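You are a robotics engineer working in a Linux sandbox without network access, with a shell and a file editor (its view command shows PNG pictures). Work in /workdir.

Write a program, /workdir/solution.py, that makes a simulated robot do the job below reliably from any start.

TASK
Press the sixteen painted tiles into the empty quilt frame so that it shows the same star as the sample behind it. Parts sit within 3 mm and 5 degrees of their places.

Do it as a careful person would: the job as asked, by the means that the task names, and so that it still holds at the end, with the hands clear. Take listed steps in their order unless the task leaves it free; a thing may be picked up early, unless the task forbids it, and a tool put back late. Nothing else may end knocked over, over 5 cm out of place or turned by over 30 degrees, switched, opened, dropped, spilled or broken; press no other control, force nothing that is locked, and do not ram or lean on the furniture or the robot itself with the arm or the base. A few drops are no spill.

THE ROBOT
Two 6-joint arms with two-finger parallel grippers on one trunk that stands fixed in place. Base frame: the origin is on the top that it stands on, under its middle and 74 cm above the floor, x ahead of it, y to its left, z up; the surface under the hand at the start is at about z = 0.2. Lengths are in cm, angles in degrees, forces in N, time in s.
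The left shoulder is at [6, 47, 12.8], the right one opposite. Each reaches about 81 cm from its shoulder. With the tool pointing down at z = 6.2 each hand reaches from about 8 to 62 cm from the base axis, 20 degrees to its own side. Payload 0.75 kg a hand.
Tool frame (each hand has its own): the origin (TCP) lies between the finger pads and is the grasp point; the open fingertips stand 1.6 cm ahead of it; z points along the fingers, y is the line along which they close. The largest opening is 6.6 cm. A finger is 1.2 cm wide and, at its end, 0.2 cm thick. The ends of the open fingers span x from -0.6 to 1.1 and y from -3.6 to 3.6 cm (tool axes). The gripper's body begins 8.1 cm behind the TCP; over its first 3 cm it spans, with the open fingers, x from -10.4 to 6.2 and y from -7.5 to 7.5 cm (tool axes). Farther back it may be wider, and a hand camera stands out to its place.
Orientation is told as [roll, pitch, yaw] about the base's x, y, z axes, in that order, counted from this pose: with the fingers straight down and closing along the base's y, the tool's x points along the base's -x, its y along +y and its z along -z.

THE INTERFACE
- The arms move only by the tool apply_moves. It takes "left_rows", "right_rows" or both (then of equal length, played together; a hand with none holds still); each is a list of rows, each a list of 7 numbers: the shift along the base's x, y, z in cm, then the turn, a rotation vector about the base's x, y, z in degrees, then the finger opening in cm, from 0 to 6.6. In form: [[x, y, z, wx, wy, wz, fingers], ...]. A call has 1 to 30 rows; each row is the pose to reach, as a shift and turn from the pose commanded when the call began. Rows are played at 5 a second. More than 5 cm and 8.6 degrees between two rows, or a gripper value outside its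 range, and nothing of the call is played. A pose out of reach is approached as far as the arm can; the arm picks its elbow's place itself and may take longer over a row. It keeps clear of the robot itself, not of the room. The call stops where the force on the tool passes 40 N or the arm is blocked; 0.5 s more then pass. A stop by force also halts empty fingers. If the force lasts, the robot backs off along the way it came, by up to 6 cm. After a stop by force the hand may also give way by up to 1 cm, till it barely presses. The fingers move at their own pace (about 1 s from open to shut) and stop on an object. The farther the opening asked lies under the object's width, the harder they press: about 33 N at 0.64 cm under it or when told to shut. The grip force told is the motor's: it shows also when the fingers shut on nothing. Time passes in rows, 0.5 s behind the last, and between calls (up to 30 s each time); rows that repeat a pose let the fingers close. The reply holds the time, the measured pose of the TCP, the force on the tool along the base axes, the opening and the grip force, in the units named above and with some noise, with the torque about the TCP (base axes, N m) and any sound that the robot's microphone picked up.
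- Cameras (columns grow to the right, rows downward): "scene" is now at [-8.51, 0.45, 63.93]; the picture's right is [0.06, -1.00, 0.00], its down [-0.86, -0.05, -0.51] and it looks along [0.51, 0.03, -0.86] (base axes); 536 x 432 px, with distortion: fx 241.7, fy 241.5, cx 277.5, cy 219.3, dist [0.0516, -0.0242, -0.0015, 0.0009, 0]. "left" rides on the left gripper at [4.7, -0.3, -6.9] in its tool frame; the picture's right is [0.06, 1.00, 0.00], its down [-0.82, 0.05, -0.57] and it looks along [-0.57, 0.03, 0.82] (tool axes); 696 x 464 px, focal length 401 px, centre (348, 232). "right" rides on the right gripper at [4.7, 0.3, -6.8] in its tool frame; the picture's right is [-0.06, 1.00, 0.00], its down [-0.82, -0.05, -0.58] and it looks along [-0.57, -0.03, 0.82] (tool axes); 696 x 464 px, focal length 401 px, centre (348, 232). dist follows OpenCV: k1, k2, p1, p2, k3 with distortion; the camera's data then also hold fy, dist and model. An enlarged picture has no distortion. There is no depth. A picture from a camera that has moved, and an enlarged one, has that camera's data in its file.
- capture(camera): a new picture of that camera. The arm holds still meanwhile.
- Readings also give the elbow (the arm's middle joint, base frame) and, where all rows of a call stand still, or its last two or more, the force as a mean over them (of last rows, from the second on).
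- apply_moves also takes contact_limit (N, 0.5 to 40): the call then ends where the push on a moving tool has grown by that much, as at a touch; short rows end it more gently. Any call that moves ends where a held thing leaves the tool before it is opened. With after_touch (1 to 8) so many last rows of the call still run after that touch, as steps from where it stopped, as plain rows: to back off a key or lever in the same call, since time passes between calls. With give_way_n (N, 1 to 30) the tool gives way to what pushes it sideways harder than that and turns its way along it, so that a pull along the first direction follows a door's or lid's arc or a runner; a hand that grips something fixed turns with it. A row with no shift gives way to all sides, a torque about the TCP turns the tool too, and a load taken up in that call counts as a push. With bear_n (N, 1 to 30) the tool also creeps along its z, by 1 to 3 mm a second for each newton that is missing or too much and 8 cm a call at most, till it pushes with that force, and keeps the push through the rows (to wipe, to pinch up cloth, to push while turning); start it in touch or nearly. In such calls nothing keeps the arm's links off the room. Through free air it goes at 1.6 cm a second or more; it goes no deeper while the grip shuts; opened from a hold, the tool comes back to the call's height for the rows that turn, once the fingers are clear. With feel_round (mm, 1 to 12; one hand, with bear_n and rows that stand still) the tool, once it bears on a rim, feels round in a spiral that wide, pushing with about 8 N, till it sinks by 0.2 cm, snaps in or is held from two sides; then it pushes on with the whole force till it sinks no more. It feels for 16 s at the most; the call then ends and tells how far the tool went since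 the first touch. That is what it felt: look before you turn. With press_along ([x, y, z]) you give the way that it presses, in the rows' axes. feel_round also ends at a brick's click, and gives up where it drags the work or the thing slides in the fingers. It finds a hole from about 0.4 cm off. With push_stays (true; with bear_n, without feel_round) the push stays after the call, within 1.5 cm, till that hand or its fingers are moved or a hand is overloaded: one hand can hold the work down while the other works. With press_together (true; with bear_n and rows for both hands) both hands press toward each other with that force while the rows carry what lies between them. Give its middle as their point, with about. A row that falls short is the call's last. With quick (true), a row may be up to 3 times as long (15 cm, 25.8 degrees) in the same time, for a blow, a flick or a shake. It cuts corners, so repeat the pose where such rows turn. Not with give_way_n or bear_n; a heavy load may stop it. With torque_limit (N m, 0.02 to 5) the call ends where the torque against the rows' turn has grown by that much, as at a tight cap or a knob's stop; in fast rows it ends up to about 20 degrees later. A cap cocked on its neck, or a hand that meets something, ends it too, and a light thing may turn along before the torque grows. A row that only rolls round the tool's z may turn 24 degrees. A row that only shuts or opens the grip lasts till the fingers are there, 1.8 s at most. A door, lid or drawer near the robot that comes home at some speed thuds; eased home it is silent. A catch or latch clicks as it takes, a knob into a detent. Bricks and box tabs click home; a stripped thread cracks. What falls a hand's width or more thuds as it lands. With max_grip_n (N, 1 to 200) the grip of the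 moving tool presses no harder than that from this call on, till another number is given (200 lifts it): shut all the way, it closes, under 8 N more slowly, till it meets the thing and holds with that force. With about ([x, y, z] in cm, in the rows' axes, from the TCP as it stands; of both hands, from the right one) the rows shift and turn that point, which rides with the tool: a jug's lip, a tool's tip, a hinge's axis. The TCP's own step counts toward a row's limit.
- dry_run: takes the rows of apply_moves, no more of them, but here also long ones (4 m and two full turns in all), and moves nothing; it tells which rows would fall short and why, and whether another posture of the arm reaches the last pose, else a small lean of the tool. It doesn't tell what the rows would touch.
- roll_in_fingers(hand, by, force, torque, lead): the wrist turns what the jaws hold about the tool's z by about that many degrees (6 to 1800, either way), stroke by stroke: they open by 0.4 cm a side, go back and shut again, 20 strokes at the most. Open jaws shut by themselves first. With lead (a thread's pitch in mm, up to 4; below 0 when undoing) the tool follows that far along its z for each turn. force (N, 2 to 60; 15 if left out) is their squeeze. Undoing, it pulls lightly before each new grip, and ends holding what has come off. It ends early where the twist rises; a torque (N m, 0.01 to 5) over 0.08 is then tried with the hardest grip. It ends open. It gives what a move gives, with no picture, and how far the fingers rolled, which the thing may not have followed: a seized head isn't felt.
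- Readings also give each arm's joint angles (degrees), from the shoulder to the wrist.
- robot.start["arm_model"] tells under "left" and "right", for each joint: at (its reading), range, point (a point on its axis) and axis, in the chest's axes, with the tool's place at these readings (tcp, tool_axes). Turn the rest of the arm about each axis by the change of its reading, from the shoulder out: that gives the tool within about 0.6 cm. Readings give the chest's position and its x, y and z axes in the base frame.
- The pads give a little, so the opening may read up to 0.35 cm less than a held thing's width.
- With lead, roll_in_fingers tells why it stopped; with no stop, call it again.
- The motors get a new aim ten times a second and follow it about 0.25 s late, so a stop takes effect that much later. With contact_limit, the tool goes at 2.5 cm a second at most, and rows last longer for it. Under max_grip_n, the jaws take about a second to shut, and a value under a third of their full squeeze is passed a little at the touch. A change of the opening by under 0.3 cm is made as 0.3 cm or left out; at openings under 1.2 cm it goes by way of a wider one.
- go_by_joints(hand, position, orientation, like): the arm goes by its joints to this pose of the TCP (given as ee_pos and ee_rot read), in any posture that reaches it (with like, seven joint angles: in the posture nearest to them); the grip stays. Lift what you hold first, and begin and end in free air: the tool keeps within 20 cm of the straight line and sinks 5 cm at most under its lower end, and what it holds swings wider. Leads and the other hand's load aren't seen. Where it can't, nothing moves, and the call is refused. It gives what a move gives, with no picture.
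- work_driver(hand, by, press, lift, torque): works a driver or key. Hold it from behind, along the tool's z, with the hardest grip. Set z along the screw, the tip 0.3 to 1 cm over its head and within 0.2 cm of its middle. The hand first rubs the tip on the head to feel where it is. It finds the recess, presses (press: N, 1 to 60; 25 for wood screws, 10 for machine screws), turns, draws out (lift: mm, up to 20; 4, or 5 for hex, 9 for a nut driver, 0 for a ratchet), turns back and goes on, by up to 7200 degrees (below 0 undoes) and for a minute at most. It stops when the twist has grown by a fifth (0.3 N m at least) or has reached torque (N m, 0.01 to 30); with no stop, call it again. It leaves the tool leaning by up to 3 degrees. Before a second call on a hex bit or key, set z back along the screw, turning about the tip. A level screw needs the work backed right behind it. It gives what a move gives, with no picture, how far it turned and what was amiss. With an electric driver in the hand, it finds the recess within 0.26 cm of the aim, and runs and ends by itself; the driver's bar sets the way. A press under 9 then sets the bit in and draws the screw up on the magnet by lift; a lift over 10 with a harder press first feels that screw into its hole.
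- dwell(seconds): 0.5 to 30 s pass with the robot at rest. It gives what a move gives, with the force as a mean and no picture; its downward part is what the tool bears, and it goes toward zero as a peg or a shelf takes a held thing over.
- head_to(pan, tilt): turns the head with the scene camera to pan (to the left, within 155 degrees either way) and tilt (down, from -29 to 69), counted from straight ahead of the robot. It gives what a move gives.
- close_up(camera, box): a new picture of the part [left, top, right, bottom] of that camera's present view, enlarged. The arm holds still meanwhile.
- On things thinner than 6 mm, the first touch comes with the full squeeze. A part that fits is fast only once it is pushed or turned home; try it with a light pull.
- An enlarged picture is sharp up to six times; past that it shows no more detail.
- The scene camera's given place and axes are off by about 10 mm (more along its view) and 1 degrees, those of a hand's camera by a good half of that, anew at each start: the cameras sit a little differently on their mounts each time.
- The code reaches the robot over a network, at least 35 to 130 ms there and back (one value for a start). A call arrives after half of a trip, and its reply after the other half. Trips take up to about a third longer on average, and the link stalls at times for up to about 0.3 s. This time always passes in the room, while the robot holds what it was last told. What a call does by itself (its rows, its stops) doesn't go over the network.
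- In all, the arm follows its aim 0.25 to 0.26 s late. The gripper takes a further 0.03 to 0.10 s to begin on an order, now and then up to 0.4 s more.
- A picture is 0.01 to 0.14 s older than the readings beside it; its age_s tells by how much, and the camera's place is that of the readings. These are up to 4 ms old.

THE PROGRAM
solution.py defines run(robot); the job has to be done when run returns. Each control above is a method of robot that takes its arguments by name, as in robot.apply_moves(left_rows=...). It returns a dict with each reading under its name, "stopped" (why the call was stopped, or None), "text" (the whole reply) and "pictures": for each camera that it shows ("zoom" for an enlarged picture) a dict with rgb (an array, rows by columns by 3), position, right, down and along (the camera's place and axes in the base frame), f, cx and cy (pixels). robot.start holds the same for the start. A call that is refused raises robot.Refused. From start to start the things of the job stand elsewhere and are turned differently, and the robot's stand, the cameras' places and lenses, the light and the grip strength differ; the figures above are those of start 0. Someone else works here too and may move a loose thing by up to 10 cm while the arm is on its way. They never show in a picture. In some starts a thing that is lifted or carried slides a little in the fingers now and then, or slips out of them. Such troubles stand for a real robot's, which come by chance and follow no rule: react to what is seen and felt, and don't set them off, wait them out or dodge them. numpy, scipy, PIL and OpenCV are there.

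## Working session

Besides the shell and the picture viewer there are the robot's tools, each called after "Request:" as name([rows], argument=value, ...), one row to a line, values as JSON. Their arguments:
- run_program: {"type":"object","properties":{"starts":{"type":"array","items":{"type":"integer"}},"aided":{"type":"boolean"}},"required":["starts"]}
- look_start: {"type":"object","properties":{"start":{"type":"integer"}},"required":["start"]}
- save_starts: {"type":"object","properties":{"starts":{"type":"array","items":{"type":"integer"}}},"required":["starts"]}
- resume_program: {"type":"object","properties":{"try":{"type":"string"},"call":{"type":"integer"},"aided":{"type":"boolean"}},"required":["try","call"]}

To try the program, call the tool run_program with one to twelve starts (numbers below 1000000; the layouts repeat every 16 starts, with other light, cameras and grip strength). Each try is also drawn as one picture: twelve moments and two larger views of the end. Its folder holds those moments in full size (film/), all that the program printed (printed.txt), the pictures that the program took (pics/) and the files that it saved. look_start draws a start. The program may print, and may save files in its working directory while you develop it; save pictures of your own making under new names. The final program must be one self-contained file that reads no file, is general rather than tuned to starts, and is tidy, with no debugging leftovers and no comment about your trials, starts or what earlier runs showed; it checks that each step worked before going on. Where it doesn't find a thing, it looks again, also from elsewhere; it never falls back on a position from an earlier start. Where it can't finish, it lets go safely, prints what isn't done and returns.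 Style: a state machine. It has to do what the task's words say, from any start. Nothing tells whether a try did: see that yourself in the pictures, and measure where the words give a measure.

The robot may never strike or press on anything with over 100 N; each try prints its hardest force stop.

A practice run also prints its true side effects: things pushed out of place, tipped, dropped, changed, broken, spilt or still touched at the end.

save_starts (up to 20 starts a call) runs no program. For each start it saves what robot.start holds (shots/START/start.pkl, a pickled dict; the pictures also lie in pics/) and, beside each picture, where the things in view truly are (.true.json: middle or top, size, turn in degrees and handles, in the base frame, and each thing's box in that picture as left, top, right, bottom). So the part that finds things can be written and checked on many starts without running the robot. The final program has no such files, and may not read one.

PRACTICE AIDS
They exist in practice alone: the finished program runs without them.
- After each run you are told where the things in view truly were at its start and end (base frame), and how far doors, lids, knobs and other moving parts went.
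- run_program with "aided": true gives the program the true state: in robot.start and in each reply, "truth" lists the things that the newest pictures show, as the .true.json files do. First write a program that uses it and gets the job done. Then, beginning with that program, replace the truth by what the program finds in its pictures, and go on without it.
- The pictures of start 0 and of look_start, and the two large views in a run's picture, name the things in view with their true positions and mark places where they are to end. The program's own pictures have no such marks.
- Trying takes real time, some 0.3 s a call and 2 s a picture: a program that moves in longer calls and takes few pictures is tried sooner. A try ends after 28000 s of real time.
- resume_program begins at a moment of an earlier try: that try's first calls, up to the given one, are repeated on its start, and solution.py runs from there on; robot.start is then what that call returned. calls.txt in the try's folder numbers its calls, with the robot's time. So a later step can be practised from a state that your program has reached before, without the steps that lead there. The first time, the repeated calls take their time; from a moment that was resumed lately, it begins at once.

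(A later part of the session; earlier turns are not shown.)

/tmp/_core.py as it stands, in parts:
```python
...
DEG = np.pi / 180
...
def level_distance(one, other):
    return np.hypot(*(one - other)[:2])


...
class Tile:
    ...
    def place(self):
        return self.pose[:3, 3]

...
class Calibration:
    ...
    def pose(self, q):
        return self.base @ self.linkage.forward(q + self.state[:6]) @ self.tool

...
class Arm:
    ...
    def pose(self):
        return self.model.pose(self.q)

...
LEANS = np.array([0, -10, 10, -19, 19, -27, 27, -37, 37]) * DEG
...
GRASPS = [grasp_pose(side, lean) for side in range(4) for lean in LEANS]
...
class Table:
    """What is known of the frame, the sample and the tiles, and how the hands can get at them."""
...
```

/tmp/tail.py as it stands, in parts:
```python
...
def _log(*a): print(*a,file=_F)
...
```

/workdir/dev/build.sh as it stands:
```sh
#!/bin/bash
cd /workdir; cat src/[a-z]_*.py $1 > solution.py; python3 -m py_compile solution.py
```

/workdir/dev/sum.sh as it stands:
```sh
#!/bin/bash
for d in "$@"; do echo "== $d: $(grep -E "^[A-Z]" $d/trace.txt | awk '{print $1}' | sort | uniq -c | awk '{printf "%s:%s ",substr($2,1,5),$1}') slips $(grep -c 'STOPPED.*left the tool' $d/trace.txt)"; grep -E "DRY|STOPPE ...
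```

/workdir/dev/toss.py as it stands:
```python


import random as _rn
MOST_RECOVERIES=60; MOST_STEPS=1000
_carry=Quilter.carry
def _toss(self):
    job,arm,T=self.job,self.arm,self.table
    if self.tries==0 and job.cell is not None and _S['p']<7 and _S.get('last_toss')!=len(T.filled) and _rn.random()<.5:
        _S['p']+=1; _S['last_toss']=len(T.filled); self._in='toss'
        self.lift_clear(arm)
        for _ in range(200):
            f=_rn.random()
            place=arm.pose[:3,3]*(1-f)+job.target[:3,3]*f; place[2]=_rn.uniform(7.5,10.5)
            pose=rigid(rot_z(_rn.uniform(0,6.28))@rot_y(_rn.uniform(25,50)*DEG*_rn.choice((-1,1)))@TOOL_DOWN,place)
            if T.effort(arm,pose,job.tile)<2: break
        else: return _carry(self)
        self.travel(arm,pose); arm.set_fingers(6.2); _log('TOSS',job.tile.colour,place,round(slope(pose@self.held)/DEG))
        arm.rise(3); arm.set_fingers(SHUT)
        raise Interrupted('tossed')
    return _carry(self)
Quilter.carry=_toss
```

```bash
cd /workdir; dev/sum.sh runs/025_*; for d in runs/025_*; do echo $d; grep -E "^HIDE|^FAR|search loose|^SEARCH|stray |^NUDGE|PUSH|job.*None|again|REFUSED|DRY|lean (3[0-9])" $d/trace.txt | cut -c1-220; done
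```

```text
== runs/025_start48: APPRO:18 CALIB:2 CARRY:21 FAR:2 FINIS:1 GRIP:18 HIDE:1 INSER:19 NUDGE:1 PLAN:23 PRESS:16 RELEA:18 SEARC:1 SET_D:2 SURVE:4  slips 0
== runs/025_start49: APPRO:19 CALIB:2 CARRY:19 FAR:2 FINIS:1 GRIP:19 HIDE:1 INSER:16 INSPE:1 PLAN:24 PRESS:16 RECOV:2 RELEA:17 SEARC:1 SET_D:1 SURVE:5  slips 2
== runs/025_start57: APPRO:18 CALIB:2 CARRY:18 FAR:2 FINIS:1 GRIP:18 HIDE:1 INSER:16 NUDGE:1 PLAN:23 PRESS:16 RELEA:18 SEARC:1 SET_D:2 SURVE:4  slips 0
== runs/025_start59: APPRO:22 CALIB:2 CARRY:20 FAR:2 FINIS:1 GRIP:21 HIDE:1 INSER:16 NUDGE:1 PLAN:27 PRESS:16 RECOV:2 RELEA:18 SEARC:1 SET_D:2 SURVE:7  slips 2
   DRY left hand would fall short: row 1 (row 1: the arm would meet the robot's body; short by 0.7 cm and 0.0 degrees; no clear posture reaches the last pose
   TEXT left hand out of reach, approached as far as the arm can: row 2 (row 2: the arm would meet the robot's body; short by 0.3 cm and 0.0 degrees)
   TEXT left hand out of reach, approached as far as the arm can: row 2 (row 2: the arm would meet the robot's body; short by 0.6 cm and 0.0 degrees)
   TEXT left hand out of reach, approached as far as the arm can: row 1 (row 1: the arm would meet the robot's body; short by 0.5 cm and 0.0 degrees)
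runs/025_start48
HIDE [28.56 19.23  1.92]
FAR [ 60.  -28.    1.9]
FAR [58.  24.   1.9]
  job left blue [57.83 24.11  1.94] slope 0 PUSH -> [52.83 24.11  1.94] lean 22 effort inf+inf cpu 0.2
NUDGE t=901 call=533
SEARCH t=988 call=582
  search loose [('red', array([28.6 , 19.13,  1.92]))]
runs/025_start49
HIDE [17.19 30.82  1.92]
FAR [ 56.  -28.    1.9]
FAR [58.  32.   1.9]
  stray [21.55 10.89  1.9 ] -> red [23.52  9.68  4.69] slope 0 low 2.78 sup 1.00
SEARCH t=979 call=566
  search loose [('red', array([17.2 , 30.69,  1.93]))]
runs/025_start57
HIDE [ 50.3  -25.75   1.91]
FAR [ 60.  -28.    1.9]
FAR [60.  28.   1.9]
  job left green [59.97 27.98  1.92] slope 0 PUSH -> [54.97 27.98  1.92] lean 22 effort inf+inf cpu 0.2
NUDGE t=866 call=512
SEARCH t=956 call=565
  search loose [('blue', array([ 50.22, -25.58,   1.89]))]
runs/025_start59
HIDE [ 38.75 -22.84   1.92]
FAR [ 60.  -28.    1.9]
FAR [56.  32.   1.9]
   DRY left hand would fall short: row 1 (row 1: the arm would meet the robot's body; short by 0.7 cm and 0.0 degrees; no clear posture reaches the last pose
  job left green [55.82 31.95  1.91] slope 1 PUSH -> [52.29 28.42  1.91] lean 1 effort 2.5+4.0 cpu 0.3
NUDGE t=931 call=538
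SEARCH t=1059 call=606
  search loose [('red', array([ 38.9 , -22.78,   1.92]))]
```

```bash
cd /workdir; for d in runs/025_*; do echo $d; grep -E "  job" $d/trace.txt | awk '{print}' | grep -E "\[ ?(5[5-9]|60)\." | cut -c1-200; done; grep -n -B12 -A25 "DRY" runs/025_start59/trace.txt | cut -c1-200 | head -90
```

```text
runs/025_start48
  job right green [ 59.99 -27.9    1.96] slope 0  -> (0, 3) lean 19 effort 3.7+0.0 cpu 0.1
  job left blue [57.83 24.11  1.94] slope 0 PUSH -> [52.83 24.11  1.94] lean 22 effort inf+inf cpu 0.2
runs/025_start49
  job right red [ 55.74 -28.08   1.92] slope 1  -> (0, 2) lean 19 effort 1.1+0.0 cpu 0.1
runs/025_start57
  job right red [ 60.49 -27.71   1.97] slope 0  -> (3, 1) lean 10 effort 2.7+0.0 cpu 0.1
  job left green [59.97 27.98  1.92] slope 0 PUSH -> [54.97 27.98  1.92] lean 22 effort inf+inf cpu 0.2
  job left green [56.12 28.4   1.9 ] slope 0  -> (0, 0) lean 10 effort 1.4+0.0 cpu 0.1
runs/025_start59
  job left green [55.82 31.95  1.91] slope 1 PUSH -> [52.29 28.42  1.91] lean 1 effort 2.5+4.0 cpu 0.3
350-  frame True 0.96 80 [-0.15 -0.2  -0.02  0.02  0.02  0.  ]
351-  tiles 2 0.84 [ 0.17 -0.02  0.53  0.03  0.01 -0.03] z=2.76
352-  lies [ 0.17 -0.02  0.53  0.03  0.01 -0.03]
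353-PRESS t=757 call=429
354-     press 0.04 [1.1, -5.3, 11.7]
355-     press 0.04 [-0.8, -1.3, 14.9]
356-     press 0.03 [0.4, -1.9, 17.3]
357-PLAN t=767 call=436
358-  job left blue [23.36 38.23  1.91] slope 0  -> (1, 1) lean 10 effort 0.0+0.0 cpu 0.2
359-APPROACH t=767 call=436
360-     miss [-0.22 -0.29  1.59] 25
361-  tiles 1 0.89 [-0.03  0.13  0.15  0.08  0.02 -0.  ] z=1.91
362:   DRY left hand would fall short: row 1 (row 1: the arm would meet the robot's body; short by 0.7 cm and 0.0 degrees; no clear posture reaches the last pose
363-PLAN t=774 call=439
364-  job left blue [23.38 38.31  1.91] slope 0  -> (1, 1) lean 10 effort 0.0+0.1 cpu 0.2
365-APPROACH t=774 call=439
366-  tiles 1 0.99 [ 0.08 -0.2  -0.   -0.02 -0.05  0.06] z=1.97
367-GRIP t=785 call=443
368-  tiles 1 1.00 [ 0.01 -0.44  0.01  0.02  0.02  0.01] z=1.98
369-   TEXT left hand out of reach, approached as far as the arm can: row 2 (row 2: the arm would meet the robot's body; short by 0.3 cm and 0.0 degrees)
370-     miss [0.03 0.07 0.82] 4
371-   TEXT left hand out of reach, approached as far as the arm can: row 2 (row 2: the arm would meet the robot's body; short by 0.6 cm and 0.0 degrees)
372-     miss [-0.    0.07  0.72] 3
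373-   TEXT left hand out of reach, approached as far as the arm can: row 1 (row 1: the arm would meet the robot's body; short by 0.5 cm and 0.0 degrees)
374-     miss [-0.    0.07  0.7 ] 2
375-SURVEY t=793 call=450
376-  filled 12 rechecked set() strays []
377-  loose 3 b(23,38,1.9|0.9) r(43,16,1.9|0.9) g(56,32,1.9|0.9)
378-PLAN t=804 call=458
379-  job left blue [23.42 38.26  1.91] slope 0  -> (1, 1) lean 10 effort 0.0+0.2 cpu 0.2
380-APPROACH t=804 call=458
381-  tiles 1 0.85 [ 0.14  0.13  0.27 -0.03  0.11  0.1 ] z=2.01
382-GRIP t=808 call=461
383-  tiles 1 0.89 [ 0.3  -0.19 -0.08  0.03 -0.03 -0.09] z=1.92
384-CARRY t=818 call=468
385-   STOPPED stopped in row 6 (left hand): the held thing left the tool; the commanded pose is now the measured one
386-   INTERRUPTED stopped in row 6 (left hand): the held thing left the tool; the commanded pose is now the measured one
387-RECOVER t=820 call=469
```

```bash
cd /workdir; cat > dev/steep.py <<'E'


# practice only: every third tile may be gripped with the steepest lean alone
_eff=Table.efforts
def _only_steep(self,arms,pose,without=None,grasps=GRASPS):
    e=_eff(self,arms,pose,without,grasps)
    if 'steep' not in _S and len(self.loose)==16:
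        _S['steep']=[t.place.copy() for t in sorted(self.loose,key=lambda t:-t.place[0])[:5]]; _log('STEEP',_S['steep'])
    if grasps is GRASPS and without is not None and pose is without.pose and any(level_distance(pose[:3,3],p)<1.5 for p in _S.get('steep',[])):
        e=np.where(np.tile(np.abs(LEANS)>30*DEG,4),e,np.inf)
    return e
Table.efforts=_only_steep
E
cat dev/trace.py dev/steep.py > /tmp/tail.py; dev/build.sh /tmp/tail.py; echo ok
```

```text
ok
```

Request:
run_program(starts=[50,51,52,53])

```text
start 50: the program ran to its end; ended at 1181 s after 650 calls; force stops 0; side effects: none; picture: runs/026_start50/film.png
truly, at the start (base frame, cm): green and cream tile middle [13.7, 10.6, 1.0], turned -143.0 degrees; green and cream tile middle [16.0, -27.7, 1.0], turned -179.0 degrees; green and cream tile middle [50.8, 23.3, 1.0], turned 104.0 degrees; green and cream tile middle [45.3, 31.0, 1.0], turned 71.0 degrees; red and cream tile middle [22.7, -33.9, 1.0], turned 177.0 degrees; red and cream tile middle [41.1, -22.0, 1.0], turned -1.0 degrees; red and cream tile middle [19.6, 27.6, 1.0], turned -74.0 degrees; red and cream tile middle [25.3, 15.8, 1.0], turned -171.0 degrees; red and cream tile middle [32.4, 28.9, 1.0], turned -97.0 degrees; red and cream tile middle [51.1, 14.0, 1.0], turned -132.0 degrees; red and cream tile middle [33.1, -42.1, 1.0], turned 168.0 degrees; red and cream tile middle [31.3, -22.5, 1.0], turned -90.0 degrees; blue and yellow tile middle [30.4, -33.9, 1.0], turned 66.0 degrees; blue and yellow tile middle [32.8, 37.0, 1.0], turned -80.0 degrees; blue and yellow tile middle [44.9, -31.7, 1.0], turned 109.0 degrees; blue and yellow tile middle [18.8, -17.9, 1.0], turned 48.0 degrees
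truly, at the end (base frame, cm): green and cream tile middle [26.4, 7.5, 1.9], turned -90.0 degrees; green and cream tile middle [26.5, -11.5, 1.9], turned 0.0 degrees; green and cream tile middle [45.6, 7.5, 1.9], turned 180.0 degrees; green and cream tile middle [45.6, -11.5, 1.9], turned 90.0 degrees; red and cream tile middle [39.2, -11.5, 1.9], turned 180.0 degrees; red and cream tile middle [45.6, -5.2, 1.9], turned 0.0 degrees; red and cream tile middle [39.2, 7.5, 1.9], turned 90.0 degrees; red and cream tile middle [32.8, 7.5, 1.9], turned 0.0 degrees; red and cream tile middle [26.5, 1.1, 1.9], turned 180.0 degrees; red and cream tile middle [45.6, 1.1, 1.9], turned -90.0 degrees; red and cream tile middle [26.5, -5.2, 1.9], turned 90.0 degrees; red and cream tile middle [32.8, -11.5, 1.9], turned -90.0 degrees; blue and yellow tile middle [39.2, -5.2, 1.9], turned 0.0 degrees; blue and yellow tile middle [32.8, 1.1, 1.9], turned 180.0 degrees; blue and yellow tile middle [39.2, 1.1, 1.9], turned 90.0 degrees; blue and yellow tile middle [32.8, -5.2, 1.9], turned -90.0 degrees
All sixteen tiles are home and match the sample.

start 51: the program ran to its end; ended at 1259 s after 660 calls; force stops 0; side effects: none; picture: runs/026_start51/film.png
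truly, at the start (base frame, cm): green and cream tile middle [20.0, 20.0, 1.0], turned -87.0 degrees; green and cream tile middle [17.5, -38.0, 1.0], turned -127.0 degrees; green and cream tile middle [43.3, 27.1, 1.0], turned -5.0 degrees; green and cream tile middle [33.0, 27.2, 1.0], turned -90.0 degrees; red and cream tile middle [13.5, -29.8, 1.0], turned -9.0 degrees; red and cream tile middle [45.2, -18.6, 1.0], turned 4.0 degrees; red and cream tile middle [22.4, 26.7, 1.0], turned -97.0 degrees; red and cream tile middle [30.4, 17.7, 1.0], turned -156.0 degrees; red and cream tile middle [33.0, 37.3, 1.0], turned -118.0 degrees; red and cream tile middle [40.6, 18.2, 1.0], turned -167.0 degrees; red and cream tile middle [44.1, -40.3, 1.0], turned 141.0 degrees; red and cream tile middle [38.1, -22.5, 1.0], turned -88.0 degrees; blue and yellow tile middle [27.4, -31.5, 1.0], turned 93.0 degrees; blue and yellow tile middle [24.8, 36.4, 1.0], turned -73.0 degrees; blue and yellow tile middle [38.4, -30.4, 1.0], turned -59.0 degrees; blue and yellow tile middle [13.5, -20.3, 1.0], turned -62.0 degrees
truly, at the end (base frame, cm): green and cream tile middle [45.6, 7.5, 1.9], turned -180.0 degrees; green and cream tile middle [26.5, -11.6, 1.9], turned 0.0 degrees; green and cream tile middle [45.6, -11.5, 1.9], turned 90.0 degrees; green and cream tile middle [26.5, 7.5, 1.9], turned -90.0 degrees; red and cream tile middle [32.8, -11.5, 1.9], turned -90.0 degrees; red and cream tile middle [45.6, 1.1, 1.9], turned -90.0 degrees; red and cream tile middle [32.9, 7.5, 1.9], turned 0.0 degrees; red and cream tile middle [26.5, 1.1, 1.9], turned 180.0 degrees; red and cream tile middle [39.2, 7.5, 1.9], turned 90.0 degrees; red and cream tile middle [26.5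, -5.2, 1.9], turned 90.0 degrees; red and cream tile middle [45.6, -5.2, 1.9], turned 0.0 degrees; red and cream tile middle [39.2, -11.5, 1.9], turned 180.0 degrees; blue and yellow tile middle [32.8, -5.2, 1.9], turned -90.0 degrees; blue and yellow tile middle [32.9, 1.1, 1.9], turned 180.0 degrees; blue and yellow tile middle [39.2, 1.1, 1.9], turned 90.0 degrees; blue and yellow tile middle [39.2, -5.2, 1.9], turned 0.0 degrees
All sixteen tiles are home and match the sample.

start 52: the program ran to its end; ended at 1303 s after 760 calls; force stops 0; side effects: none; picture: runs/026_start52/film.png
truly, at the start (base frame, cm): green and cream tile middle [12.7, 13.8, 1.0], turned -103.0 degrees; green and cream tile middle [14.3, -30.5, 1.0], turned -128.0 degrees; green and cream tile middle [43.9, 29.6, 1.0], turned 93.0 degrees; green and cream tile middle [26.1, 15.7, 1.0], turned -93.0 degrees; red and cream tile middle [24.9, -31.8, 1.0], turned 2.0 degrees; red and cream tile middle [41.2, -24.5, 1.0], turned 2.0 degrees; red and cream tile middle [30.3, 28.0, 1.0], turned -82.0 degrees; red and cream tile middle [33.9, 16.3, 1.0], turned -175.0 degrees; red and cream tile middle [46.7, 38.9, 1.0], turned 23.0 degrees; red and cream tile middle [42.7, 15.4, 1.0], turned -91.0 degrees; red and cream tile middle [35.3, -39.9, 1.0], turned -177.0 degrees; red and cream tile middle [19.3, -9.3, 1.0], turned -75.0 degrees; blue and yellow tile middle [33.2, -26.4, 1.0], turned 78.0 degrees; blue and yellow tile middle [23.3, 35.7, 1.0], turned -87.0 degrees; blue and yellow tile middle [49.8, -26.7, 1.0], turned -153.0 degrees; blue and yellow tile middle [17.4, -18.8, 1.0], turned 67.0 degrees
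truly, at the end (base frame, cm): green and cream tile middle [26.4, 7.5, 1.9], turned -90.0 degrees; green and cream tile middle [45.6, -11.6, 1.9], turned 90.0 degrees; green and cream tile middle [26.5, -11.5, 1.9], turned 0.0 degrees; green and cream tile middle [45.6, 7.5, 1.9], turned 180.0 degrees; red and cream tile middle [26.5, -5.2, 1.9], turned 90.0 degrees; red and cream tile middle [45.6, -5.2, 1.9], turned 0.0 degrees; red and cream tile middle [39.2, 7.5, 1.9], turned 90.0 degrees; red and cream tile middle [32.9, 7.5, 1.9], turned 0.0 degrees; red and cream tile middle [26.5, 1.1, 1.9], turned 180.0 degrees; red and cream tile middle [45.5, 1.2, 1.9], turned -90.0 degrees; red and cream tile middle [32.8, -11.6, 1.9], turned -91.0 degrees; red and cream tile middle [39.2, -11.5, 1.9], turned 180.0 degrees; blue and yellow tile middle [32.8, -5.2, 1.9], turned -90.0 degrees; blue and yellow tile middle [32.8, 1.2, 1.9], turned -180.0 degrees; blue and yellow tile middle [39.2, 1.2, 1.9], turned 90.0 degrees; blue and yellow tile middle [39.2, -5.2, 1.9], turned 0.0 degrees
All sixteen tiles are home and match the sample.

start 53: the program ran to its end; ended at 1222 s after 659 calls; force stops 0; side effects: none; picture: runs/026_start53/film.png
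truly, at the start (base frame, cm): green and cream tile middle [19.4, 11.3, 1.0], turned -72.0 degrees; green and cream tile middle [14.3, -31.1, 1.0], turned -115.0 degrees; green and cream tile middle [44.1, 28.0, 1.0], turned 78.0 degrees; green and cream tile middle [24.5, 19.8, 1.0], turned -73.0 degrees; red and cream tile middle [18.2, -22.6, 1.0], turned -6.0 degrees; red and cream tile middle [47.3, -20.5, 1.0], turned -15.0 degrees; red and cream tile middle [31.1, 28.2, 1.0], turned -93.0 degrees; red and cream tile middle [31.7, 17.3, 1.0], turned -168.0 degrees; red and cream tile middle [37.4, 35.4, 1.0], turned -112.0 degrees; red and cream tile middle [44.1, 16.5, 1.0], turned -81.0 degrees; red and cream tile middle [41.6, -38.2, 1.0], turned 176.0 degrees; red and cream tile middle [32.2, -21.7, 1.0], turned -91.0 degrees; blue and yellow tile middle [29.6, -31.9, 1.0], turned 115.0 degrees; blue and yellow tile middle [13.0, 22.6, 1.0], turned -3.0 degrees; blue and yellow tile middle [40.0, -18.9, 1.0], turned -80.0 degrees; blue and yellow tile middle [12.2, -11.4, 1.0], turned 60.0 degrees
truly, at the end (base frame, cm): green and cream tile middle [26.4, 7.5, 1.9], turned -90.0 degrees; green and cream tile middle [26.4, -11.6, 1.9], turned 0.0 degrees; green and cream tile middle [45.6, -11.6, 1.9], turned 90.0 degrees; green and cream tile middle [45.6, 7.5, 1.9], turned -180.0 degrees; red and cream tile middle [26.5, -5.2, 1.9], turned 90.0 degrees; red and cream tile middle [45.6, 1.1, 1.9], turned -90.0 degrees; red and cream tile middle [39.2, 7.5, 1.9], turned 90.0 degrees; red and cream tile middle [32.8, 7.5, 1.9], turned 0.0 degrees; red and cream tile middle [26.5, 1.2, 1.9], turned -180.0 degrees; red and cream tile middle [39.2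, -11.6, 1.9], turned 180.0 degrees; red and cream tile middle [45.6, -5.2, 1.9], turned 0.0 degrees; red and cream tile middle [32.8, -11.6, 1.9], turned -91.0 degrees; blue and yellow tile middle [39.2, -5.2, 1.9], turned 0.0 degrees; blue and yellow tile middle [32.8, 1.1, 1.9], turned 180.0 degrees; blue and yellow tile middle [39.2, 1.2, 1.9], turned 90.0 degrees; blue and yellow tile middle [32.8, -5.2, 1.9], turned -90.0 degrees
All sixteen tiles are home and match the sample.
```

```bash
cd /workdir; dev/sum.sh runs/026_*; for d in runs/026_*; do echo $d; grep -E "stray |^NUDGE|PUSH|job.*None|again|REFUSED|lean (3[0-9])" $d/trace.txt | cut -c1-160; done
```

```text
== runs/026_start50: APPRO:21 CALIB:2 CARRY:20 FINIS:1 GRIP:20 INSER:16 NUDGE:1 PLAN:24 PRESS:16 RELEA:20 SET_D:4 STEEP:1 SURVE:4  slips 0
== runs/026_start51: APPRO:22 CALIB:2 CARRY:21 FINIS:1 GRIP:22 INSER:16 PLAN:24 PRESS:16 RELEA:21 SET_D:5 STEEP:1 SURVE:3  slips 0
== runs/026_start52: APPRO:27 CALIB:2 CARRY:23 FINIS:1 GRIP:26 INSER:17 INSPE:1 PLAN:30 PRESS:16 RECOV:4 RELEA:18 SET_D:2 STEEP:1 SURVE:11  slips 4
== runs/026_start53: APPRO:21 CALIB:2 CARRY:21 FINIS:1 GRIP:21 INSER:16 PLAN:23 PRESS:16 RELEA:21 SET_D:5 STEEP:1 SURVE:2  slips 0
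runs/026_start50
  job right blue [ 43.91 -34.13   1.9 ] slope 1  -> [16.   0.   1.9] lean 37 effort 0.9+0.7 cpu 5.8
  job right red [ 40.33 -24.31   1.91] slope 0  -> [ 13.  -12.    1.9] lean 37 effort 0.7+0.7 cpu 5.9
  job left green [50.88 20.88  1.91] slope 0  -> [16.   3.   1.9] lean 37 effort 1.1+0.7 cpu 5.9
  job left green [45.53 28.69  1.91] slope 0  -> [16.   3.   1.9] lean 37 effort 1.1+0.7 cpu 6.0
  job left red [50.98 11.6   1.92] slope 1 PUSH -> [47.44 15.14  1.92] lean 21 effort inf+inf cpu 0.2
NUDGE t=1090 call=595
runs/026_start51
  job left green [42.02 27.52  1.92] slope 0  -> [16.   0.   1.9] lean 37 effort 0.7+0.7 cpu 5.5
  job left red [39.4  18.61  1.91] slope 1  -> [16.   0.   1.9] lean 37 effort 0.7+0.7 cpu 5.9
  job right red [ 43.52 -40.07   1.91] slope 0  -> [ 13.  -12.    1.9] lean 37 effort 1.5+0.7 cpu 6.1
  job right blue [ 37.79 -30.08   1.91] slope 0  -> [19.  18.   1.9] lean 37 effort 0.7+0.9 cpu 5.9
  job right red [ 44.39 -18.18   1.91] slope 0  -> [19.  18.   1.9] lean 37 effort 0.7+0.9 cpu 7.3
runs/026_start52
  stray [ 40.83 -18.68   1.9 ] -> red [ 42.05 -18.97   2.88] slope 31 low 0.07 sup 1.00
  job left red [46.27 39.73  1.92] slope 0  -> (0, 1) lean 37 effort 0.7+2.8 cpu 6.2
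  job left green [43.87 30.29  1.94] slope 0  -> [16.   0.   1.9] lean 37 effort 0.6+0.7 cpu 5.3
  job right red [ 42.5  -24.4    1.91] slope 0  -> [19.  18.   1.9] lean 37 effort 0.7+1.0 cpu 7.0
  job left red [42.92 16.11  1.92] slope 0  -> (0, 1) lean 37 effort 0.7+2.8 cpu 7.2
  job right blue [ 51.11 -25.93   1.91] slope 0  -> [16.  -6.   1.9] lean 37 effort 2.5+0.7 cpu 7.7
runs/026_start53
  job left green [45.07 28.45  1.91] slope 0  -> [16.   3.   1.9] lean 37 effort 0.7+0.7 cpu 5.4
  job left red [45.14 16.82  1.92] slope 0  -> [16.   3.   1.9] lean 37 effort 0.7+0.7 cpu 5.6
  job right blue [ 41.18 -18.71   1.75] slope 0  -> [16.   0.   1.9] lean 37 effort 1.4+0.7 cpu 5.9
  job right red [ 42.89 -37.86   1.92] slope 1  -> [13.  -9.   1.9] lean 37 effort 1.6+0.7 cpu 6.0
  job right red [ 48.43 -20.11   1.92] slope 1  -> [19.  18.   1.9] lean 37 effort 0.8+0.9 cpu 7.1
```

```bash
cd /workdir; cat dev/trace.py dev/toss.py > /tmp/tail.py; dev/build.sh /tmp/tail.py; echo ok
```

```text
ok
```

Request:
run_program(starts=[54,55,56,58,60,61])

```text
start 54: the program ran to its end; ended at 1645 s after 883 calls; force stops 0; side effects: none; picture: runs/027_start54/film.png
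truly, at the start (base frame, cm): green and cream tile middle [15.3, 23.6, 1.0], turned -64.0 degrees; green and cream tile middle [7.6, -26.1, 1.0], turned 33.0 degrees; green and cream tile middle [37.4, 31.4, 1.0], turned 63.0 degrees; green and cream tile middle [29.0, 31.7, 1.0], turned -25.0 degrees; red and cream tile middle [7.2, -15.2, 1.0], turned -3.0 degrees; red and cream tile middle [42.6, -16.7, 1.0], turned -16.0 degrees; red and cream tile middle [15.6, 32.9, 1.0], turned -89.0 degrees; red and cream tile middle [27.5, 20.9, 1.0], turned -175.0 degrees; red and cream tile middle [33.1, 42.3, 1.0], turned -84.0 degrees; red and cream tile middle [39.0, 19.4, 1.0], turned -77.0 degrees; red and cream tile middle [17.6, -35.8, 1.0], turned -176.0 degrees; red and cream tile middle [35.4, -15.1, 1.0], turned -99.0 degrees; blue and yellow tile middle [27.6, -25.3, 1.0], turned 111.0 degrees; blue and yellow tile middle [8.6, 31.3, 1.0], turned -79.0 degrees; blue and yellow tile middle [47.0, -27.2, 1.0], turned -71.0 degrees; blue and yellow tile middle [22.5, -17.3, 1.0], turned 98.0 degrees
truly, at the end (base frame, cm): green and cream tile middle [21.4, 12.6, 1.9], turned -90.0 degrees; green and cream tile middle [40.6, -6.6, 1.9], turned 90.0 degrees; green and cream tile middle [40.6, 12.5, 1.9], turned 180.0 degrees; green and cream tile middle [21.4, -6.5, 1.9], turned 0.0 degrees; red and cream tile middle [27.8, -6.5, 1.9], turned -90.0 degrees; red and cream tile middle [40.6, -0.2, 1.9], turned 0.0 degrees; red and cream tile middle [27.8, 12.5, 1.9], turned 0.0 degrees; red and cream tile middle [40.6, 6.1, 1.9], turned -90.0 degrees; red and cream tile middle [21.4, 6.1, 1.9], turned 180.0 degrees; red and cream tile middle [34.2, 12.5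, 1.9], turned 90.0 degrees; red and cream tile middle [34.1, -6.6, 1.9], turned 180.0 degrees; red and cream tile middle [21.5, -0.2, 1.9], turned 90.0 degrees; blue and yellow tile middle [34.2, -0.2, 1.9], turned 0.0 degrees; blue and yellow tile middle [34.2, 6.1, 1.9], turned 90.0 degrees; blue and yellow tile middle [27.8, -0.2, 1.9], turned -90.0 degrees; blue and yellow tile middle [27.9, 6.2, 1.9], turned 180.0 degrees
All sixteen tiles are home and match the sample.

start 55: the program ran to its end; ended at 1432 s after 794 calls; force stops 0; side effects: none; picture: runs/027_start55/film.png
truly, at the start (base frame, cm): green and cream tile middle [18.7, 11.6, 1.0], turned -82.0 degrees; green and cream tile middle [21.9, -39.4, 1.0], turned 6.0 degrees; green and cream tile middle [45.2, 27.6, 1.0], turned 115.0 degrees; green and cream tile middle [32.4, 26.3, 1.0], turned -83.0 degrees; red and cream tile middle [16.0, -29.6, 1.0], turned -103.0 degrees; red and cream tile middle [49.0, -22.3, 1.0], turned 18.0 degrees; red and cream tile middle [24.7, 19.8, 1.0], turned -103.0 degrees; red and cream tile middle [32.9, 17.9, 1.0], turned 173.0 degrees; red and cream tile middle [34.4, 36.3, 1.0], turned -48.0 degrees; red and cream tile middle [41.5, 18.6, 1.0], turned -107.0 degrees; red and cream tile middle [42.2, -40.6, 1.0], turned -168.0 degrees; red and cream tile middle [37.2, -21.6, 1.0], turned -76.0 degrees; blue and yellow tile middle [31.3, -35.1, 1.0], turned -82.0 degrees; blue and yellow tile middle [20.5, 31.3, 1.0], turned -85.0 degrees; blue and yellow tile middle [51.8, -31.8, 1.0], turned -108.0 degrees; blue and yellow tile middle [27.9, -18.5, 1.0], turned 106.0 degrees
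truly, at the end (base frame, cm): green and cream tile middle [45.6, 7.6, 1.9], turned 180.0 degrees; green and cream tile middle [45.6, -11.6, 1.9], turned 90.0 degrees; green and cream tile middle [26.4, -11.6, 1.9], turned 0.0 degrees; green and cream tile middle [26.5, 7.5, 1.9], turned -90.0 degrees; red and cream tile middle [26.4, -5.2, 1.9], turned 90.0 degrees; red and cream tile middle [45.6, -5.2, 1.9], turned 0.0 degrees; red and cream tile middle [39.2, 7.5, 1.9], turned 90.0 degrees; red and cream tile middle [32.8, 7.5, 1.9], turned 0.0 degrees; red and cream tile middle [45.6, 1.1, 1.9], turned -90.0 degrees; red and cream tile middle [26.5, 1.1, 1.9], turned 180.0 degrees; red and cream tile middle [32.8, -11.5, 1.9], turned -90.0 degrees; red and cream tile middle [39.2, -11.5, 1.9], turned 180.0 degrees; blue and yellow tile middle [32.8, -5.2, 1.9], turned -90.0 degrees; blue and yellow tile middle [32.8, 1.1, 1.9], turned 180.0 degrees; blue and yellow tile middle [39.2, 1.1, 1.9], turned 90.0 degrees; blue and yellow tile middle [39.2, -5.2, 1.9], turned 0.0 degrees
All sixteen tiles are home and match the sample.

start 56: the program ran to its end; ended at 1273 s after 733 calls; force stops 0; side effects: none; picture: runs/027_start56/film.png
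truly, at the start (base frame, cm): green and cream tile middle [14.8, 9.0, 1.0], turned -79.0 degrees; green and cream tile middle [20.3, -37.9, 1.0], turned -68.0 degrees; green and cream tile middle [46.3, 28.1, 1.0], turned 107.0 degrees; green and cream tile middle [32.1, 27.1, 1.0], turned -96.0 degrees; red and cream tile middle [16.9, -30.9, 1.0], turned -4.0 degrees; red and cream tile middle [44.0, -18.3, 1.0], turned 4.0 degrees; red and cream tile middle [16.5, 17.6, 1.0], turned -86.0 degrees; red and cream tile middle [29.0, 18.1, 1.0], turned 156.0 degrees; red and cream tile middle [41.8, 39.5, 1.0], turned 14.0 degrees; red and cream tile middle [51.2, 14.3, 1.0], turned -116.0 degrees; red and cream tile middle [36.9, -38.3, 1.0], turned 84.0 degrees; red and cream tile middle [34.4, -21.0, 1.0], turned -72.0 degrees; blue and yellow tile middle [34.6, -28.9, 1.0], turned 89.0 degrees; blue and yellow tile middle [19.6, 30.8, 1.0], turned -39.0 degrees; blue and yellow tile middle [51.9, -26.3, 1.0], turned -67.0 degrees; blue and yellow tile middle [26.5, -25.4, 1.0], turned 88.0 degrees
truly, at the end (base frame, cm): green and cream tile middle [26.4, -11.5, 1.9], turned 0.0 degrees; green and cream tile middle [45.6, -11.5, 1.9], turned 90.0 degrees; green and cream tile middle [45.6, 7.5, 1.9], turned 180.0 degrees; green and cream tile middle [26.4, 7.6, 1.9], turned -90.0 degrees; red and cream tile middle [26.4, -5.2, 1.9], turned 90.0 degrees; red and cream tile middle [45.6, -5.2, 1.9], turned 0.0 degrees; red and cream tile middle [39.2, 7.5, 1.9], turned 90.0 degrees; red and cream tile middle [32.8, 7.5, 1.9], turned 0.0 degrees; red and cream tile middle [45.6, 1.1, 1.9], turned -90.0 degrees; red and cream tile middle [26.4, 1.2, 1.9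], turned -179.0 degrees; red and cream tile middle [32.8, -11.5, 1.9], turned -90.0 degrees; red and cream tile middle [39.2, -11.6, 1.9], turned 180.0 degrees; blue and yellow tile middle [39.2, -5.2, 1.9], turned 0.0 degrees; blue and yellow tile middle [39.2, 1.1, 1.9], turned 90.0 degrees; blue and yellow tile middle [32.8, -5.2, 1.9], turned -90.0 degrees; blue and yellow tile middle [32.9, 1.2, 1.9], turned 180.0 degrees
All sixteen tiles are home and match the sample.

start 58: the program ran to its end; ended at 1567 s after 887 calls; force stops 0; side effects: none; picture: runs/027_start58/film.png
truly, at the start (base frame, cm): green and cream tile middle [19.0, 1.2, 1.0], turned 154.0 degrees; green and cream tile middle [17.3, -36.5, 1.0], turned -88.0 degrees; green and cream tile middle [49.0, 19.2, 1.0], turned 106.0 degrees; green and cream tile middle [32.6, 15.4, 1.0], turned -91.0 degrees; red and cream tile middle [24.0, -42.9, 1.0], turned -14.0 degrees; red and cream tile middle [46.1, -32.7, 1.0], turned 29.0 degrees; red and cream tile middle [21.1, 16.4, 1.0], turned -67.0 degrees; red and cream tile middle [26.5, 4.5, 1.0], turned -163.0 degrees; red and cream tile middle [32.8, 24.1, 1.0], turned -111.0 degrees; red and cream tile middle [45.5, 11.2, 1.0], turned -98.0 degrees; red and cream tile middle [40.1, -49.9, 1.0], turned 157.0 degrees; red and cream tile middle [34.4, -33.5, 1.0], turned -52.0 degrees; blue and yellow tile middle [33.8, -42.6, 1.0], turned 101.0 degrees; blue and yellow tile middle [11.7, 18.3, 1.0], turned -75.0 degrees; blue and yellow tile middle [47.8, -42.3, 1.0], turned -95.0 degrees; blue and yellow tile middle [14.2, -28.4, 1.0], turned 108.0 degrees
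truly, at the end (base frame, cm): green and cream tile middle [45.6, -21.6, 1.9], turned 90.0 degrees; green and cream tile middle [26.5, -21.5, 1.9], turned 0.0 degrees; green and cream tile middle [26.4, -2.5, 1.9], turned -90.0 degrees; green and cream tile middle [45.6, -2.5, 1.9], turned 180.0 degrees; red and cream tile middle [45.6, -15.2, 1.9], turned 0.0 degrees; red and cream tile middle [39.2, -21.6, 1.9], turned 180.0 degrees; red and cream tile middle [32.8, -2.5, 1.9], turned 0.0 degrees; red and cream tile middle [26.4, -15.2, 1.9], turned 90.0 degrees; red and cream tile middle [39.2, -2.4, 1.9], turned 90.0 degrees; red and cream tile middle [26.4, -8.9, 1.9], turned 180.0 degrees; red and cream tile middle [45.6, -8.8, 1.9], turned -89.0 degrees; red and cream tile middle [32.8, -21.5, 1.9], turned -90.0 degrees; blue and yellow tile middle [39.2, -8.8, 1.9], turned 90.0 degrees; blue and yellow tile middle [32.8, -8.9, 1.9], turned 180.0 degrees; blue and yellow tile middle [32.8, -15.2, 1.9], turned -90.0 degrees; blue and yellow tile middle [39.2, -15.2, 1.9], turned 0.0 degrees
All sixteen tiles are home and match the sample.

start 60: the program ran to its end; ended at 1418 s after 806 calls; force stops 0; side effects: none; picture: runs/027_start60/film.png
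truly, at the start (base frame, cm): green and cream tile middle [13.7, 24.8, 1.0], turned -69.0 degrees; green and cream tile middle [14.6, -34.9, 1.0], turned -71.0 degrees; green and cream tile middle [44.4, 25.8, 1.0], turned -58.0 degrees; green and cream tile middle [34.9, 31.6, 1.0], turned -128.0 degrees; red and cream tile middle [12.1, -20.1, 1.0], turned -27.0 degrees; red and cream tile middle [39.2, -16.4, 1.0], turned -18.0 degrees; red and cream tile middle [24.3, 31.8, 1.0], turned -110.0 degrees; red and cream tile middle [23.7, 19.6, 1.0], turned 158.0 degrees; red and cream tile middle [32.2, 42.0, 1.0], turned -86.0 degrees; red and cream tile middle [33.7, 23.8, 1.0], turned -104.0 degrees; red and cream tile middle [20.9, -26.9, 1.0], turned 180.0 degrees; red and cream tile middle [26.7, -13.3, 1.0], turned -86.0 degrees; blue and yellow tile middle [28.0, -20.4, 1.0], turned 89.0 degrees; blue and yellow tile middle [20.0, 42.4, 1.0], turned -61.0 degrees; blue and yellow tile middle [31.5, -28.1, 1.0], turned -151.0 degrees; blue and yellow tile middle [12.4, -11.8, 1.0], turned 111.0 degrees
truly, at the end (base frame, cm): green and cream tile middle [40.6, 12.5, 1.9], turned -180.0 degrees; green and cream tile middle [40.6, -6.5, 1.9], turned 90.0 degrees; green and cream tile middle [21.4, -6.6, 1.9], turned 0.0 degrees; green and cream tile middle [21.4, 12.5, 1.9], turned -90.0 degrees; red and cream tile middle [34.2, -6.5, 1.9], turned 180.0 degrees; red and cream tile middle [40.6, -0.2, 1.9], turned 0.0 degrees; red and cream tile middle [21.5, 6.2, 1.9], turned -180.0 degrees; red and cream tile middle [40.6, 6.2, 1.9], turned -90.0 degrees; red and cream tile middle [27.8, 12.5, 1.9], turned 0.0 degrees; red and cream tile middle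 [34.2, 12.5, 1.9], turned 90.0 degrees; red and cream tile middle [21.4, -0.2, 1.9], turned 90.0 degrees; red and cream tile middle [27.8, -6.5, 1.9], turned -90.0 degrees; blue and yellow tile middle [27.8, -0.2, 1.9], turned -89.0 degrees; blue and yellow tile middle [27.8, 6.1, 1.9], turned 180.0 degrees; blue and yellow tile middle [34.2, -0.2, 1.9], turned 0.0 degrees; blue and yellow tile middle [34.2, 6.2, 1.9], turned 90.0 degrees
All sixteen tiles are home and match the sample.

start 61: the program ran to its end; ended at 1236 s after 686 calls; force stops 0; side effects: none; picture: runs/027_start61/film.png
truly, at the start (base frame, cm): green and cream tile middle [16.8, 8.5, 1.0], turned -70.0 degrees; green and cream tile middle [15.9, -35.6, 1.0], turned -28.0 degrees; green and cream tile middle [47.3, 27.8, 1.0], turned 120.0 degrees; green and cream tile middle [38.5, 28.4, 1.0], turned -93.0 degrees; red and cream tile middle [16.3, -17.8, 1.0], turned -26.0 degrees; red and cream tile middle [48.6, -21.0, 1.0], turned -2.0 degrees; red and cream tile middle [25.4, 26.6, 1.0], turned -30.0 degrees; red and cream tile middle [27.5, 18.0, 1.0], turned 151.0 degrees; red and cream tile middle [39.6, 38.8, 1.0], turned -147.0 degrees; red and cream tile middle [43.0, 15.0, 1.0], turned -90.0 degrees; red and cream tile middle [40.3, -43.2, 1.0], turned 102.0 degrees; red and cream tile middle [41.3, -19.7, 1.0], turned -94.0 degrees; blue and yellow tile middle [27.2, -32.6, 1.0], turned 81.0 degrees; blue and yellow tile middle [14.1, 35.2, 1.0], turned -62.0 degrees; blue and yellow tile middle [38.7, -33.0, 1.0], turned -73.0 degrees; blue and yellow tile middle [29.3, -22.9, 1.0], turned 105.0 degrees
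truly, at the end (base frame, cm): green and cream tile middle [26.4, -11.6, 1.9], turned 0.0 degrees; green and cream tile middle [45.6, -11.6, 1.9], turned 90.0 degrees; green and cream tile middle [45.6, 7.6, 1.9], turned 180.0 degrees; green and cream tile middle [26.5, 7.5, 1.9], turned -90.0 degrees; red and cream tile middle [26.5, -5.2, 1.9], turned 90.0 degrees; red and cream tile middle [32.8, -11.5, 1.9], turned -90.0 degrees; red and cream tile middle [45.6, 1.1, 1.9], turned -90.0 degrees; red and cream tile middle [32.8, 7.6, 1.9], turned 0.0 degrees; red and cream tile middle [26.4, 1.1, 1.9], turned 180.0 degrees; red and cream tile middle [39.2, 7.5, 1.9], turned 90.0 degrees; red and cream tile middle [39.2, -11.5, 1.9], turned 180.0 degrees; red and cream tile middle [45.6, -5.2, 1.9], turned 0.0 degrees; blue and yellow tile middle [32.8, 1.2, 1.9], turned 180.0 degrees; blue and yellow tile middle [39.2, 1.2, 1.9], turned 90.0 degrees; blue and yellow tile middle [39.2, -5.2, 1.9], turned 0.0 degrees; blue and yellow tile middle [32.8, -5.2, 1.9], turned -90.0 degrees
All sixteen tiles are home and match the sample.
```

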